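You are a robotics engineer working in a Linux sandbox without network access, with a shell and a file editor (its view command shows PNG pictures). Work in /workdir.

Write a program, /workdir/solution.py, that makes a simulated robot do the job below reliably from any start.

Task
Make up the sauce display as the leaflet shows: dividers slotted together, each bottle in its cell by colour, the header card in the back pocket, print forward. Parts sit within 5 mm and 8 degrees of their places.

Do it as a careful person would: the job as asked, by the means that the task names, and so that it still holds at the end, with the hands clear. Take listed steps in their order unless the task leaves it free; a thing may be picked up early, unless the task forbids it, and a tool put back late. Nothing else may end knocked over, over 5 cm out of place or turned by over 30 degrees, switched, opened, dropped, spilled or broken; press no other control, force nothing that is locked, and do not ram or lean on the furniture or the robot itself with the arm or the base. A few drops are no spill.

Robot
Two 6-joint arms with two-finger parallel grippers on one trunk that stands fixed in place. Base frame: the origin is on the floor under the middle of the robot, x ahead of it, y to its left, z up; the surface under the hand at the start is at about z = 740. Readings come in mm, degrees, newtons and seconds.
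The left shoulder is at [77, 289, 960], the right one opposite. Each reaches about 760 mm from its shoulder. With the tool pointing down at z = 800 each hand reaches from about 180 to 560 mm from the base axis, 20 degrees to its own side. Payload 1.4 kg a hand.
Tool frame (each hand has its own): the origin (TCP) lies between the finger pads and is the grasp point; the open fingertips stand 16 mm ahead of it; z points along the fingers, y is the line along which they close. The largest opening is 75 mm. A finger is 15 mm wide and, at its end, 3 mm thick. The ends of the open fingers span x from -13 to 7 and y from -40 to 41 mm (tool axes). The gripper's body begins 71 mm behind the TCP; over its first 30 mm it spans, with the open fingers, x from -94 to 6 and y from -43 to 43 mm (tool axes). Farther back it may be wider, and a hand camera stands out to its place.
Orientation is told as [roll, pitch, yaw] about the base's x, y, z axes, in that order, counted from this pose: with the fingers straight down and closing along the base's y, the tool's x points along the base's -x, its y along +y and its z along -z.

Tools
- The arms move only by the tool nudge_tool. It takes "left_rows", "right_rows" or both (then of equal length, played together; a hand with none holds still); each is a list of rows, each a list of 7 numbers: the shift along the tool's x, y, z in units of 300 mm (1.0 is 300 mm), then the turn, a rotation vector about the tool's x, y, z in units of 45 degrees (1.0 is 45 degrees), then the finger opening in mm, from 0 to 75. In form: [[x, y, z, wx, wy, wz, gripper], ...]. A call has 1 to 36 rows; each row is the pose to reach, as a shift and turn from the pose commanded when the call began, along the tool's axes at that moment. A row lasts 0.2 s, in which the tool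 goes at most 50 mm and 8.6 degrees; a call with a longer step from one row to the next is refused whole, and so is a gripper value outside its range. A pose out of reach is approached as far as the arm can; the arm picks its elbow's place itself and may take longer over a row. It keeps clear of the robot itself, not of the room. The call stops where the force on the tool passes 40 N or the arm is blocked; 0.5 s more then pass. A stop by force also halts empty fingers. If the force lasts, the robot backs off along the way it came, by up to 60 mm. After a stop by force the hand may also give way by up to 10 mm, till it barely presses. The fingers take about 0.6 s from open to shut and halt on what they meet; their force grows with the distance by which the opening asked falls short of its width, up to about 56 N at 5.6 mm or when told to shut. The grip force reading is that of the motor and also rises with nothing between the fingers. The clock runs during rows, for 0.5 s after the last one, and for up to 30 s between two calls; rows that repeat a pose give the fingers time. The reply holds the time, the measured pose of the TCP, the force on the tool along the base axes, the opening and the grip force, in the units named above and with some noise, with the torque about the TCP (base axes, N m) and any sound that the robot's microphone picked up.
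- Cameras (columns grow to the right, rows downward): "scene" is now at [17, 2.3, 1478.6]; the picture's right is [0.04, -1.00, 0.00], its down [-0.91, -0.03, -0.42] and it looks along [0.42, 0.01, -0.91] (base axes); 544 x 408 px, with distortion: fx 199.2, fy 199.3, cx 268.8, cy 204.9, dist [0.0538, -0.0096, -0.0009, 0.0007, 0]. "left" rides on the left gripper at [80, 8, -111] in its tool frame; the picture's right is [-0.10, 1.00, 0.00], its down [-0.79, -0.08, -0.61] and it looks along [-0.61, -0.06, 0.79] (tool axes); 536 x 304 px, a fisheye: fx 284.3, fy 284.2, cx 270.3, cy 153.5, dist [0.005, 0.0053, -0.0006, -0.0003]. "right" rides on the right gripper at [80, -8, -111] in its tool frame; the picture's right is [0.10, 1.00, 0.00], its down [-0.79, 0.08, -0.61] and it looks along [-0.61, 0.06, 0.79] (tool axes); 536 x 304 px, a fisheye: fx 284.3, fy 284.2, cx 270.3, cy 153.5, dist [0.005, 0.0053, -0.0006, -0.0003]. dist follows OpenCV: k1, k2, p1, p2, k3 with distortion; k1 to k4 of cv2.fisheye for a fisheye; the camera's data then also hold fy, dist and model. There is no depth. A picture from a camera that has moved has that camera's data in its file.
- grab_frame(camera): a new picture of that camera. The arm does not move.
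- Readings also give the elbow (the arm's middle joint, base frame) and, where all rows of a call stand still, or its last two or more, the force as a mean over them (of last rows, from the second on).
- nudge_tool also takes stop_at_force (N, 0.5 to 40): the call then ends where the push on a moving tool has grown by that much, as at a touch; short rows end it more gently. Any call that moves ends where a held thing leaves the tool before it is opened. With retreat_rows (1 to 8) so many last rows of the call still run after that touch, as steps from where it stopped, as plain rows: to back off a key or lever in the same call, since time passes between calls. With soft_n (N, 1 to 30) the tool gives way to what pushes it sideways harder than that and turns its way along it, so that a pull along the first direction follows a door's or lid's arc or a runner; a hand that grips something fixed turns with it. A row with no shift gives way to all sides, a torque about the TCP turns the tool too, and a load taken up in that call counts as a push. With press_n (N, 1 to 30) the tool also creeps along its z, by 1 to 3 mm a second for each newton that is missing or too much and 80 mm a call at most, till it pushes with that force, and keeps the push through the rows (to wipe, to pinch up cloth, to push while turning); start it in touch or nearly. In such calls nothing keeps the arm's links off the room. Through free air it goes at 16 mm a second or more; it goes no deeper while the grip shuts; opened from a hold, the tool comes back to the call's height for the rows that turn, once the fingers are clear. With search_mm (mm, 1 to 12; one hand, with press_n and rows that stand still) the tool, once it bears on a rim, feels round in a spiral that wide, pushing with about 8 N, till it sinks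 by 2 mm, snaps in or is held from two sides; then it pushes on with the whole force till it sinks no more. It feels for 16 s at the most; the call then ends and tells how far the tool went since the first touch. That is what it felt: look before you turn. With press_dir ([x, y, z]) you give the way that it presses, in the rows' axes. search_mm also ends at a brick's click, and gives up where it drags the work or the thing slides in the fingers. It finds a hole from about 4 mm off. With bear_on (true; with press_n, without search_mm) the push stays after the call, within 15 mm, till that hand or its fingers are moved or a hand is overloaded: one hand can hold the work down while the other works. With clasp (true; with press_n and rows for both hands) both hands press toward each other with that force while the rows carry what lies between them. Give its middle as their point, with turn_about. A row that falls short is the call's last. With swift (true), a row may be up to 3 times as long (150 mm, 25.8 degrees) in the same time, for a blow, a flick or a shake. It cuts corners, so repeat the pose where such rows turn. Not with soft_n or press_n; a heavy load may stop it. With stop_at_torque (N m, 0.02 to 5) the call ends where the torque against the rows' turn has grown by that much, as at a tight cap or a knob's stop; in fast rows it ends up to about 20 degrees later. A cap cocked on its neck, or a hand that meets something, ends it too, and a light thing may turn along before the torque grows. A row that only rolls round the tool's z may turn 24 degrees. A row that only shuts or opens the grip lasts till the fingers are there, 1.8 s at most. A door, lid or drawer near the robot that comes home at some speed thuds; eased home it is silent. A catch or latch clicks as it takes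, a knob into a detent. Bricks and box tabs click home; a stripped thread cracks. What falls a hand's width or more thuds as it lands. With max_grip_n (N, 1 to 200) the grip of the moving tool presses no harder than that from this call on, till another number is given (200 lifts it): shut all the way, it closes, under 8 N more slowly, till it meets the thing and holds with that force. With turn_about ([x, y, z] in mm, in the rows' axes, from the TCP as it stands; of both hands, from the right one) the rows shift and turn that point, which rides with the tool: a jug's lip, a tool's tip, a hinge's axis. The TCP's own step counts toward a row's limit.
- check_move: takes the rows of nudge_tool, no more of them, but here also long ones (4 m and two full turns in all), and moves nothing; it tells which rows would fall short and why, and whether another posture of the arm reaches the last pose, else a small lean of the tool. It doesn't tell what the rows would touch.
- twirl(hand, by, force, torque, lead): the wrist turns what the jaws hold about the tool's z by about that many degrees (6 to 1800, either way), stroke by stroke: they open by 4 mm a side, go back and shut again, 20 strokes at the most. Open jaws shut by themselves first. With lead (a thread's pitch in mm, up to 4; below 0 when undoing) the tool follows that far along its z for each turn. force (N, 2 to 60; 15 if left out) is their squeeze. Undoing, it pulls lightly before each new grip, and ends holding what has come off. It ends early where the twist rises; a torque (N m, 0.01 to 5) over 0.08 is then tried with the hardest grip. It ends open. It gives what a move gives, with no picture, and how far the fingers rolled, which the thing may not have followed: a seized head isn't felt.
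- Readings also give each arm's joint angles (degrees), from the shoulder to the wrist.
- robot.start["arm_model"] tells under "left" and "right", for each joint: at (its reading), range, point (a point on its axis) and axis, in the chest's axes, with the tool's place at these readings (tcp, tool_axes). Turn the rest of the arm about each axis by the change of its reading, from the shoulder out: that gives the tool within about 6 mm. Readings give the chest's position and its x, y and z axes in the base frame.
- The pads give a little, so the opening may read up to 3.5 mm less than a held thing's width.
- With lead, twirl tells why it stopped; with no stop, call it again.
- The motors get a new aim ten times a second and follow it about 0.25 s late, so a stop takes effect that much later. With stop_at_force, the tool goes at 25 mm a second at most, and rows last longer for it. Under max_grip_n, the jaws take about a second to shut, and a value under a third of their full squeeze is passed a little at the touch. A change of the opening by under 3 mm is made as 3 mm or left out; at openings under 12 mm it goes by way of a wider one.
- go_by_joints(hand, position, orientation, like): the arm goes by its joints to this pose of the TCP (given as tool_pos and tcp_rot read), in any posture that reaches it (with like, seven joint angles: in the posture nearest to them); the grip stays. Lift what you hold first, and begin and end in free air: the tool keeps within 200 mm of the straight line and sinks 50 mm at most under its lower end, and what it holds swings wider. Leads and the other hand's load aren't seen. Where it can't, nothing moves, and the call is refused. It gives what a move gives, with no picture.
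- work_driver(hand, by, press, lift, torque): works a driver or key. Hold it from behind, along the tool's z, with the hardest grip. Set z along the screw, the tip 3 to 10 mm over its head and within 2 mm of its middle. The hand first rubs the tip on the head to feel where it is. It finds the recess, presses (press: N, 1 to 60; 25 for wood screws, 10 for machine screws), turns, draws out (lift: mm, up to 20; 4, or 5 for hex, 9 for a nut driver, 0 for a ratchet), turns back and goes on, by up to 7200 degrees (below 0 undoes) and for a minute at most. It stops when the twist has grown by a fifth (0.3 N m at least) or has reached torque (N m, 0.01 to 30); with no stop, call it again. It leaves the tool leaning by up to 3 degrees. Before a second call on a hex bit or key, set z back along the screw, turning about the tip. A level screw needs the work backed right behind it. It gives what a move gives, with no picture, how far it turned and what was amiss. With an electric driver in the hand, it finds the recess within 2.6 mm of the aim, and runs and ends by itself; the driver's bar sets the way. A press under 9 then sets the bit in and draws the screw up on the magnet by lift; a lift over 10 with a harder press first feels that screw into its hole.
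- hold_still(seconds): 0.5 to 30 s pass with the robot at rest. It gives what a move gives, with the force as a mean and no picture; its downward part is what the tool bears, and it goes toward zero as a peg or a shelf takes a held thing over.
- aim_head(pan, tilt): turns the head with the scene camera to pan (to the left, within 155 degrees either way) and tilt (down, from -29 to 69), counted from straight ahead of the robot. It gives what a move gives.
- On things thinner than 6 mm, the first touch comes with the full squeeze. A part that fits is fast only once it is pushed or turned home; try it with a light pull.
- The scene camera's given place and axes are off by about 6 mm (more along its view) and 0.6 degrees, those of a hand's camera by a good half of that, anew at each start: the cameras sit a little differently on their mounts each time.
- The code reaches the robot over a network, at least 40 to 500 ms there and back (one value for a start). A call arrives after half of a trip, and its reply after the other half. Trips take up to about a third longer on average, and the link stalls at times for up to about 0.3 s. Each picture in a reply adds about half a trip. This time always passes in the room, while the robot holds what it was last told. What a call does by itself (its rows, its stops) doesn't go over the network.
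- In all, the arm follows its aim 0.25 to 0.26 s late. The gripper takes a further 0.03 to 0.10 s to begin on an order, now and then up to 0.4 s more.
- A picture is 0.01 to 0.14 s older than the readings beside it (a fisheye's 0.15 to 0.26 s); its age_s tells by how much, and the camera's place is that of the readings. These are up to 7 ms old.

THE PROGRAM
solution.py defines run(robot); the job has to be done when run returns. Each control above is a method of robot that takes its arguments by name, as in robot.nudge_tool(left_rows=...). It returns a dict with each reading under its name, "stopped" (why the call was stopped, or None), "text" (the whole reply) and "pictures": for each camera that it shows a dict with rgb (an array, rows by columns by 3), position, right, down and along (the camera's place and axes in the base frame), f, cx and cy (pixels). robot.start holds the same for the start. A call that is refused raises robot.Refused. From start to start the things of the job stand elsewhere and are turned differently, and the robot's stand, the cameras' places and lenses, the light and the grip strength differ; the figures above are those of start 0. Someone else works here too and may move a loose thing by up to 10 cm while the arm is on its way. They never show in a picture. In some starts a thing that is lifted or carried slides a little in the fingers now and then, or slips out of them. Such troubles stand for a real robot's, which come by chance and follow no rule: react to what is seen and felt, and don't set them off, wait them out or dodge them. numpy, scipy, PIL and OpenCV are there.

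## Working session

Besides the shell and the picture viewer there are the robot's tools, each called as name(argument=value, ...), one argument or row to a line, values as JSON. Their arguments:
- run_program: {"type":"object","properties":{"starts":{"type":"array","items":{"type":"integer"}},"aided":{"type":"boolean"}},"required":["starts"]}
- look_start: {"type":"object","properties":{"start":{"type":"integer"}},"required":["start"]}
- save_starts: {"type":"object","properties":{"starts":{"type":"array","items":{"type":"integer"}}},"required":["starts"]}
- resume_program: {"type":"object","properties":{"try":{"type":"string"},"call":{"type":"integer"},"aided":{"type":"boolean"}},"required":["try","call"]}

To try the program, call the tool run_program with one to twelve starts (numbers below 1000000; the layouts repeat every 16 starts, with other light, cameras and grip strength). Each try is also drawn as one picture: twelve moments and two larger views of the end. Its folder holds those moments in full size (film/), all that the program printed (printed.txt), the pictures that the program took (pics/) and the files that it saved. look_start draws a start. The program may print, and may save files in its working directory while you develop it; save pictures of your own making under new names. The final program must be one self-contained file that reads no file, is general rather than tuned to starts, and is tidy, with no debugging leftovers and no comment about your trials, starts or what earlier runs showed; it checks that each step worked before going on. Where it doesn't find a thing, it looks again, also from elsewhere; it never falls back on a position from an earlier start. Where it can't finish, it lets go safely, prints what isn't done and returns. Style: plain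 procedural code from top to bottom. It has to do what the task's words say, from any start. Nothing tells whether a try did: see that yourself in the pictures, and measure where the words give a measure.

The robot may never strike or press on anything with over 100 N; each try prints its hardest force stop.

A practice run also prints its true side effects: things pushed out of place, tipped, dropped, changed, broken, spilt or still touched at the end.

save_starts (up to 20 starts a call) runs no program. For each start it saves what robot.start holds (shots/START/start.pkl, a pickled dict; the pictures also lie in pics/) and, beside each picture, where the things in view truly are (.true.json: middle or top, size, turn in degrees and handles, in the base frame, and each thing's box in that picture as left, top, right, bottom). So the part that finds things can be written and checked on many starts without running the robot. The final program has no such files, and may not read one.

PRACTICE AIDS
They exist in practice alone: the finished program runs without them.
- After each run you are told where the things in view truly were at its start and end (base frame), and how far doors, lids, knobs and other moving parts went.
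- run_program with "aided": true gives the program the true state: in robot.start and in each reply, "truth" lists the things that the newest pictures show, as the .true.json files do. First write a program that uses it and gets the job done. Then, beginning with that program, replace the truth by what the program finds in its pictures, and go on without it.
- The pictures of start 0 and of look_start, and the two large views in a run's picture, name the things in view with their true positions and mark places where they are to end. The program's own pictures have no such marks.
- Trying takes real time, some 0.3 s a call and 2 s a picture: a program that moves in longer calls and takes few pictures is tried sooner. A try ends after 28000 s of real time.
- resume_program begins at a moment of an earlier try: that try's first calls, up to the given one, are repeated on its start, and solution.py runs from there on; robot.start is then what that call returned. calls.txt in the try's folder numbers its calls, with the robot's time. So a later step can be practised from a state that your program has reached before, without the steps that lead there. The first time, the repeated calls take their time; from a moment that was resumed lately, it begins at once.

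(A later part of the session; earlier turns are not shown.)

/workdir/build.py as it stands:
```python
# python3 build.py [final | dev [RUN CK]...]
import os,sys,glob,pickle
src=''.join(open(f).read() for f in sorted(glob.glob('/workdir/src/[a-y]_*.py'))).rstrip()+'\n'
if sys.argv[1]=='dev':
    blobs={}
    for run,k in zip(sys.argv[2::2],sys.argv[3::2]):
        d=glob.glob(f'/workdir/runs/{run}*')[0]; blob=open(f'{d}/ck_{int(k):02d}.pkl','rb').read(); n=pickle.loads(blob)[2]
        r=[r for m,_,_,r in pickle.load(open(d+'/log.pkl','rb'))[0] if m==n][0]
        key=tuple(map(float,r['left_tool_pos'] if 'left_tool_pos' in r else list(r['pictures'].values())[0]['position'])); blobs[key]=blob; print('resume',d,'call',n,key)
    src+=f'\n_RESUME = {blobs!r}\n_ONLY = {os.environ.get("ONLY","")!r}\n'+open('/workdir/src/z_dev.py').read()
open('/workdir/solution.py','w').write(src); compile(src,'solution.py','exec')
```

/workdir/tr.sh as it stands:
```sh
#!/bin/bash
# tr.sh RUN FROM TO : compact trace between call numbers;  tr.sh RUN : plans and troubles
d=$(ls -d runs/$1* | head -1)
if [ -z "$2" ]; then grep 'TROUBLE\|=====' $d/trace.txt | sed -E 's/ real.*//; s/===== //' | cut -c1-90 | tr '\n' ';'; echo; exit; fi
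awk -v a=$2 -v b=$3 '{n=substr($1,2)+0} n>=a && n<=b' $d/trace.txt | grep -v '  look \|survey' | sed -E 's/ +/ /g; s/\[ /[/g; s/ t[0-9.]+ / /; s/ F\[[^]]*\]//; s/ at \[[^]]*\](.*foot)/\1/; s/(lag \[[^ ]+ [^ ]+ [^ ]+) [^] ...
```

```bash
cd /workdir && W=170 ./tr.sh 024_start88 60 135 | head -70; grep -n 'real' runs/024_start106/trace.txt | cut -c1-100
```

```text
[60] L n4 lag [0.5 0.5 -1.5] gap 2.4 foot [0.4 -0.9 21.5]
[61] L n4 lag [-1. 0.6 -4.] gap 2.4 foot [1.9 -1. 15. ]
[62] L n3 lag [-1.3 0.3 -4.2] gap 2.4 foot [2.2 -0.6 9.7]
[64] part  L10/0.30 R129/0.84 foot [1.7 -1.1 9.3] up [-0.5 -0.2] yaw -90 e [0.4 0.8 -0.7] tilt 1 yaw -90.0
[66] part  L10/0.30 R129/0.85 foot [1.8 -1.1 9.3] up [-0.6 -0.1] yaw -90 e [0.4 0.8 -0.7] tilt 1 yaw -90.0
[66] ===== ck 2  real 167s
[66] plan red right cost 0.20 hold [0. 0. 105.] tilt 25 angle 60 skew 0 part [-172.8 -90.3 -0. ] seat [-80. -440. 0.]
[66] -- take
[67] R n9 at [-184.3 -114.1 158.4] lag [-1.4 1.5 0.9] gap 61.6 
[68] part red R136/0.88 foot [-174. -91.2 0. ] up [0.1 -0.1] yaw 90 e [0.2 -0.3 0. ] tilt 0 yaw 158.0
[69] R n4 at [-181.2 -102.6 140.3] lag [-1. 0.4 -3.4] gap 61.6 
[70] part red R124/0.88 foot [-173.9 -90.8 0. ] up [0.2 -0.1] yaw 90 e [0.2 0.1 0. ] tilt 0 yaw 158.0
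[71] R n4 at [-176.8 -96.2 117.9] lag [-0.8 0.5 -3.5] gap 61.6 
[72] R n3 at [-176.6 -94.7 107.5] lag [1.1 2.1 -0.6] gap 61.6 
[73] R n3 at [-173.2 -90.2 106.2] lag [0.6 1.3 -1.7] gap 61.6 
[74] R n2 at [-172.7 -89.2 105. ] lag [0.1 0.3 -0.5] gap 24.1 
[75] R n5 at [-173.8 -92.4 125.6] lag [4.1 3.4 9.3] gap 24.1 
[77] part red R124/0.79 L68/0.53 R124/0.79 L68/0.57 foot [-178. -96.5 21. ] up [1.4 1.6] yaw 150 e [-0.7 0.1 0.9] tilt 2 yaw 158.0
[77] -- set_in
[78] R n8 lag [1.7 3.1 9.3] gap 24.1 foot [-214. -140. 132.6]
[79] TROUBLE a move ended early: stopped in row 12 (right hand): the held thing left the tool; the commanded pose is now the measured one
[82] TRUTH l[1,-1,44]y-90 s[95,250,40]y0 s[95,195,40]y0 s[95,-195,40]y0 s[95,-250,40]y0 h[125,0,98]y-90 r[-58,253,56] r[7,207,56] g[-63,174,56] g[-153,358,56] y[-154,-302
[83] L n2 lag [-1. 0.6 -4.] gap 2.4 foot [1.6 -1.1 9.5]
[84] R n2 at [-78.8 -422.1 263.1] lag [-0.3 -0.5 0.2] gap 15.0 
[85] R n6 at [-79.8 -422.1 301.6] lag [0.6 -0.1 1.6] gap 15.0 
[85] -- look_round
[86] R n5 at [-127.7 -425.1 330. ] lag [-2.7 -0.5 1.5] gap 74.9 
[87] R n8 at [-110.7 -541.5 287.9] lag [0.9 -1.7 -2.1] gap 74.9 
[88] R n7 at [-63. -560.8 168.2] lag [1.3 0.4 -3.] gap 74.9 
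[89] part red NO R196/0.06 foot [-81.5 -421.5 158.8] up [0.3 -0.4] yaw 93 e [42.8 22.1 194.8] tilt 90 yaw 146.0
[90] R n9 at [-155.2 -574.3 189.2] lag [-1.2 -0.7 0.7] gap 74.9 
[91] part red NO R154/0.01 foot [-81.5 -421.5 158.8] up [0.3 -0.4] yaw 93 e [42.8 22.1 194.8] tilt 90 yaw 146.0
[92] R n10 at [-318.6 -685.7 279.4] lag [-2.8 -1.6 2.7] gap 74.9 
[93] R n3 at [-318.6 -685.7 279.4] lag [-2.8 -1.6 2.7] gap 74.9 
[94] -- look_round
[95] R n14 at [-149.6 -573.6 167. ] lag [0.6 2.4 -1.8] gap 74.9 
[96] part red R148/0.18 R212/0.95 foot [-93.6 -397.8 19.4] up [-31.9 -47.5] yaw -34 e [-0.8 -0.2 1.6] tilt 90 yaw 146.0
[96] sought red fallen red [-124.8 -444.2 21.6] [-0.6 -0.8 0. ] e [-0.8 -0.2 1.6] tilt 90 yaw 146.0
[96] plan  right cost 1.85 hold [0. -30. 59.] tilt 34 angle 180 skew 0 part [95. -250. 6.] seat [0. -72. 9.5]
[96] -- take
[97] R n18 at [31.8 -250.8 147.5] lag [-0.8 1.2 -2.6] gap 30.1 
[98] R n4 at [33.6 -250.6 119.6] lag [-2.5 1. -4.8] gap 30.1 
[99] part  R81/0.94 foot [94.5 -250.2 6. ] up [0. 0.3] yaw 180 e [-0.5 -0.1 0. ] tilt 0 yaw 0.0
[100] R n4 at [40.8 -249.7 90.4] lag [2.2 1. -2.2] gap 30.1 
[101] part  R70/0.89 foot [94.4 -250.3 6. ] up [0. 0.3] yaw 180 e [-0.6 -0.1 0. ] tilt 0 yaw 0.0
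[102] R n4 at [58.8 -248.7 76.9] lag [-0. -0.5 -2.7] gap 30.1 
[103] R n3 at [59.9 -249.7 69.6] lag [1.2 -0.7 -2.3] gap 30.1 
[104] R n3 at [64.1 -251.2 63.1] lag [1.5 0.5 -0.4] gap 30.1 
[105] R n2 at [66. -250.4 64.5] lag [-0.4 -0.3 -1.8] gap 2.4 
[106] R n6 at [66.8 -250.1 93.6] lag [2.2 -0.4 7.8] gap 2.4 
[108] part  R35/0.77 L0/0.00 foot [94. -249.6 35.1] up [0.8 0.6] yaw 0 e [-0.5 -0.3 0.1] tilt 1 yaw 0.0
[108] -- set_in
[108] -- show_load
[109] R n7 lag [-0.7 0.1 5.6] gap 2.4 foot [48.1 -269.9 149.7]
[110] R n13 lag [-1.6 -0.2 0.8] gap 2.4 foot [-159.2 -83. 157. ]
[111] R n7 lag [0.9 -0.2 -3.3] gap 2.4 foot [-134.8 -40.5 40.8]
[113] part  R27/0.78 L36/0.92 foot [-135. -39.7 39.7] up [0.2 -0.3] yaw -0 e [0.1 0.1 -0.3] tilt 0 yaw 0.0
[114] R n7 lag [-0.2 1. 5.3] gap 2.4 foot [-161.4 -83.7 155.1]
[115] R n7 lag [1.9 -0. -1.5] gap 2.4 foot [-38.6 -106.6 176.2]
[116] R n5 lag [3. 1.8 -1.4] gap 2.4 foot [-2.6 -74.4 105.3]
[116] -- lower
[118] part  NO R11/0.91 L0/0.00 foot [-3.9 -72.9 105.5] up [-0. 0.] yaw 15 e [0.1 0.1 -0.5] tilt 0 yaw 15.0
[118] cell  R132/0.92 L9/0.33 foot [1.7 -0.7 9.5] up [-0.7 -0.1] yaw -90 e [0.3 0.2 -0.5] tilt 1 yaw -90.0
[118] offset [1.2 0.1 0. ]
[119] R n3 lag [1.5 -1.4 -1.7] gap 2.4 foot [3. -68.9 100.3]
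[120] R n3 lag [0.8 -1. 3.] gap 2.4 foot [1.8 -72.6 89.8]
[122] part  NO R6/0.83 L0/0.00 foot [1.4 -72. 90. ] up [0.3 0.2] yaw 15 e [-0.4 0.2 -0. ] tilt 0 yaw 15.0
[122] cell  R128/0.95 L9/0.33 foot [1.6 -0.7 9.7] up [-0.7 -0. ] yaw -90 e [0.2 0.2 -0.3] tilt 1 yaw -90.0
[122] offset [0.9 0.1 0. ]
[123] R n3 lag [0.4 -0.2 3.9] gap 2.4 foot [1.3 -73.1 83.5]
33:[30] ===== ck 1 long divider real 80s
87:[69] ===== ck 2 short divider real 181s
268:[202] ===== ck 3 short divider real 719s
333:[249] ===== ck 4 short divider real 851s
397:[295] ===== ck 5 short divider real 969s
468:[350] end real 1103s
```

```bash
cd /workdir && python3 build.py final && cp solution.py tmp/final_a.py && python3 - <<'EOF'
import ast,re,collections
s=open('/workdir/solution.py').read(); t=ast.parse(s)
names=collections.Counter(n.id for n in ast.walk(t) if isinstance(n,ast.Name) and isinstance(n.ctx,ast.Load))
for n in t.body:
    if isinstance(n,ast.FunctionDef):
        if not names[n.name]: print('unused func',n.name)
        used={m.id for m in ast.walk(n) if isinstance(m,ast.Name) and isinstance(m.ctx,ast.Load)}
        for a in n.args.args:
            if a.arg not in used: print('unused arg',n.name,a.arg)
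        for m in ast.walk(n):
            if isinstance(m,ast.Name) and isinstance(m.ctx,ast.Store) and m.id not in used and m.id!='_': print('unused var',n.name,m.id)
    elif isinstance(n,ast.Assign):
        for m in ast.walk(n):
            if isinstance(m,ast.Name) and isinstance(m.ctx,ast.Store) and not names[m.id]: print('unused',m.id)
L=[len(l) for l in s.split('\n')]
print(len(L),'lines; >120:',sum(l>120 for l in L),'>130:',sum(l>130 for l in L),'>140:',sum(l>140 for l in L),max(L))
print([n.name for n in t.body if isinstance(n,ast.FunctionDef) and not ast.get_docstring(n)])
EOF
which black ruff pyflakes flake8 autopep8 yapf 2>/dev/null; python3 -c "import black" 2>&1 | tail -1
```

```text
unused arg in_view job
unused func run
1605 lines; >120: 55 >130: 21 >140: 4 146
['shift', 'turn', 'apply', 'oblong', 'placed', 'edge_points', 'distort', 'fisheye_gain', 'rays', 'in_picture', 'in_sight', 'shoulder', 'joint_room', 'tool_doubt', 'joints_at', 'carry_load', 'take_readings', 'new_arm', 'new_part', 'is_bottle', 'is_lying', 'in_tray', 'solids_of', 'all_but', 'grab', 'look', 'pivot_of', 'pixel_grid', 'part_balls', 'ease', 'follow', 'travel', 'set_fingers', 'find_station', 'free_arms', 'park', 'opening_for', 'hovering', 'loose_bottles', 'room_at', 'both_views', 'set_in', 'let_go', 'seated_doubt', 'carry_out', 'put_back', 'do_step', 'new_job', 'set_up', 'run']
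ModuleNotFoundError: No module named 'black'
```

```bash
cd /workdir && awk 'length>120{print FILENAME":"FNR": "$0}' src/[a-i]_*.py | sed 's#src/##; s/_[a-z]*\.py//'
```

```text
b:119: HEIGHTS = {"long divider": DIVIDER_H, "short divider": DIVIDER_H, "header card": CARD_H, **dict.fromkeys(BOTTLES, BOTTLE_H)}
b:130:         rings = [oblong((near + margin, far - margin), (s * (opening / 2 + a - margin), s * (opening / 2 + b + margin)), z + margin)
c:80:     moves = [np.broadcast_to(e, points.shape) for e in np.eye(3)] + [np.radians(np.cross(e, points - pivot)) for e in np.eye(3)]
c:105:         model, real = (cv2.GaussianBlur(a * known[..., None], (0, 0), blur) / weight for a in (hues(np.nan_to_num(colour)), seen))
c:127:         depth, colour = cast(solids, camera[:3, 3], rays(picture, camera, pixels[index, None] + across[:, None] * offsets[:, None]))
c:177:     return SimpleNamespace(step=step, info=weighted @ jacobian, count=len(index), share=found.sum() / max(len(index), 1))
c:185:         best = max(best, fit_edges(picture, camera, others, body, pivot, cover, step, (8, 5, 3, 2), any_colour), key=lambda f: f.share)
d:3: LINKS = [(shift(), "z"), (shift(20), "y"), (shift(z=264), "y"), (shift(245, 0, 60), "y"), (shift(74), "z"), (shift(), "x")]
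d:7: LIMITS = np.array([(-68, 120), (-88, 118), (13 - FOREARM_ANGLE, 154 - FOREARM_ANGLE), (-88, 88), (-88, 88), (-118, 118)])
d:35:     bend = np.arccos(np.clip((out ** 2 + up ** 2 - UPPER_ARM ** 2 - FOREARM ** 2) / (2 * UPPER_ARM * FOREARM), -1, 0.997))
d:110:         kept = np.r_[np.ones(len(ERROR_SIZES) - 6), np.exp(-0.02 - np.abs(joints - arm.joints) / 10 - norm(joints - arm.joints) / 30)]
e:70:         trust = inv(np.eye(6) + found.info @ (spread([0.3, 0.3, 0.3, 0.15, 0.15, 0.15]) + np.outer(sight, sight) * 0.012 ** 2))
e:97:     backdrop = [block((-3000, 3000), (-3000, 3000), (150, 160), "backdrop"), block((-210, -200), (-3000, 3000), (-3000, 3000), "backdrop")]
e:114:     return np.concatenate([cv2.remap(image, pixels[i:i + 30000], None, cv2.INTER_LINEAR) for i in range(0, len(pixels), 30000)])
e:128:     scores = np.array([np.einsum("snc,nc->s", sample(seen, project(picture, camera, spots[:, None] + apply(turn("z", yaw), points))), pattern)
e:150:     return {colour: (np.minimum(hue - low, high - hue) / 6 + 0.5).clip(0, 1) * ((saturation - full) * 8 + 0.5).clip(0, 1)
e:157:     spots = np.array([(x, y, 0.0) for x in range(-280, 320, 5) for y in range(-520, 521, 5) if abs(x) > 70 or abs(y) > 150])
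e:173:     """Tries a standing or a fallen bottle all over the bench, and gives the best fits, of each colour as many as wanted."""
e:190:         scores = {colour: (seen[colour] * usable[colour]) @ signs / (usable[colour] @ (signs > 0) + 2) for colour in seen}
e:191:         colour = max((c for c in scores if sum(part.kind == c for part in found) < wanted[c]), key=lambda c: scores[c].max())
f:21:     balls = np.vstack([np.c_[apply(tool, balls[:, :3]), balls[:, 3]], np.c_[np.linspace(elbow, wrist, 6), np.full(6, FOREARM_RADIUS)]])
f:36:         solids += [dict(solid, offsets=solid["offsets"] + margin, radius=solid["radius"] + margin) for solid in solids_of([part])]
f:37:     return SimpleNamespace(solids=solids, middles=np.array([s["middle"] for s in solids]), radii=np.array([s["radius"] for s in solids]),
f:38:                            balls=arm_balls(job, other, other.joints, other.opening, False), berth=10, elbow_room=job.elbow_room)
f:66:         rows = {arm.hand + "_rows": [[*(difference(np.eye(4), inv(arm.aim) @ aim) / ROW_UNITS).tolist(), float(arm.opening)] for aim in aims]
f:126:     ends = [(tool_pose(job, arm, q)[:3, 3], clearance(arm_balls(job, arm, q, opening), around)) for q in (arm.joints, end)]
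f:150:             aims = [displaced(link_frames(arm.hand, start + (end - start) * share)[-1], lag * (1 - share)) for share in gently(rows)]
g:34:     job.parts = [part for part in job.parts if not is_bottle(part) or part.settled and (in_tray(part.pose) or is_lying(part))]
g:35:     left = {colour: 2 * LEAFLET_ROW.count(colour) - sum(part.kind.endswith(colour) for part in job.parts) for colour in LEAFLET_ROW}
g:94:         for joints in viewpoints(job, arm, new_part(part.kind, pose), obstacles(job, arm), solids_of(all_but(job, part)))[:7:6]:
h:12: BOARD = dict(width=3.0, opening=30, let_go=18, turns=(0, 180), skews=(0,), grip=FIRM_GRIP, lift=32, slide=12, yields=7.0)
h:14:     "long divider": SimpleNamespace(**BOARD, entry=RIM - FLOOR, guided=46, course=((12, 0, 0, 0, 0), (42, -18, 0, 0, 10)), holds=[
h:17:     "short divider": SimpleNamespace(**BOARD, entry=DIVIDER_H, guided=34.5, course=((39, 0, 0, 0, 0), (44, 0, 0, 0, -15)), holds=[
h:20:         width=3.0, opening=50, let_go=24, turns=(0,), skews=range(0, 25, 4), grip=10, lift=80, slide=np.inf, yields=12.0,
h:22:         course=((14, 0, 0, 0, 0), (32, 0, 2.5, -4, 0), (48, 1.5, 2.5, -4, 0), (49, 1.5, 2.5, -4, 0), (51, 2.5, -5, -4, 0),
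h:26: BOTTLE = dict(skews=(0,), grip=FIRM_GRIP, lift=25, slide=7, yields=2.0, entry=DIVIDER_H, guided=0, course=((0, 0, 0, 0, 0),))
h:27: HANDLING.update(dict.fromkeys(LEAFLET_ROW, SimpleNamespace(**BOTTLE, width=24.7, opening=62, let_go=40, turns=range(-90, 91, 15), holds=[
h:29: HANDLING.update(dict.fromkeys(FALLEN.values(), SimpleNamespace(**BOTTLE, width=39.0, opening=58, let_go=58, turns=(0,), holds=[
h:78:         cost = strain(job, arm, [grasp, shift(z=way.lift + 5) @ grasp, grasp @ shift(z=-STAND_OFF)], opening_for(part), around)
h:91:             crossing = 4 * (part.pose[1, 3] * seat[1, 3] < -100) + (part.pose[1, 3] * side < -50) + (seat[1, 3] * side < -10) / 4
h:102:     aid = min((p for hold in holds for p in ways_to_take(job, arm, plan.part, hold, obstacles(job, arm, plan.part))), key=lambda p: p.cost)
h:157:             if room.max() > 38 and plan.cost < GOOD_ENOUGH and cost_without(hindering, new_part(other.kind, shift(*spot))) < wanted + 0.2:
i:12:     """Where a part may be that waits. A fallen bottle may rest with an end on something, and a stand leaves a board room to lean."""
i:18:     return [(part.pose, spread([0.7, 4, 0.7, 0.3, 0.7, 0.3], part.pose))] + [(pose, spread([1.5, 6, 1, 0.5, 2, 0.7], pose)) for pose in leaning]
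i:27:     locate(job, views, part, [(pose, carry @ (spread(sigmas, tool) + tool_doubt(job, arm)) @ carry.T) for pose, sigmas in guesses])
i:39:             if not any(locate(job, [look(job, a)], part, waiting_guesses(part)) for a in (arm, job.arms[OTHER[arm.hand]])) and not part.confirmed:
i:132:             locate(job, views, part, [(part.seat @ turn("z", a), spread([0.8, 0.7, 0.1, 0.3, 0.8, 3], part.seat)) for a in swings])
i:137:     """The level way from a seat to where the part has to enter: a short divider its slot, and a bottle its cell's middle."""
i:151:     inside, looks, stops = min(entry, RIM - FLOOR) - 2, [entry + 14, np.inf], [-9] + [stop[0] for stop in way.course if stop[0]]
i:173:         goal = shift(*offset * np.interp(rise, (inside - 30, inside - 6), (0, 1))) @ over(arm, part.kind, seat, rise - drop) @ inv(arm.grip)
i:213:     """Sets the held part in and checks it. The long divider can't stand alone, so its hand stays until a short one crosses it."""
i:240:         finds = [find for fallen in (False, True) if camera is not None for find in find_bottles(job, picture, camera, {colour: 1}, fallen)]
i:309:     if not part.settled and norm((part.pose - seat)[:2, 3]) < 30 and look_round(job, part, [(seat, seated_doubt(seat))]):
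i:361:     return SimpleNamespace(robot=robot, base=np.eye(4), arms=arms, parts=parts, elbow_room=50, dice=np.random.default_rng(0))
i:368:         follow(job, arm, [arm.joints, joints_for(arm.hand, shift(z=max(0, 1010 - arm.reading[2, 3])) @ arm.reading), parked(arm)])
```

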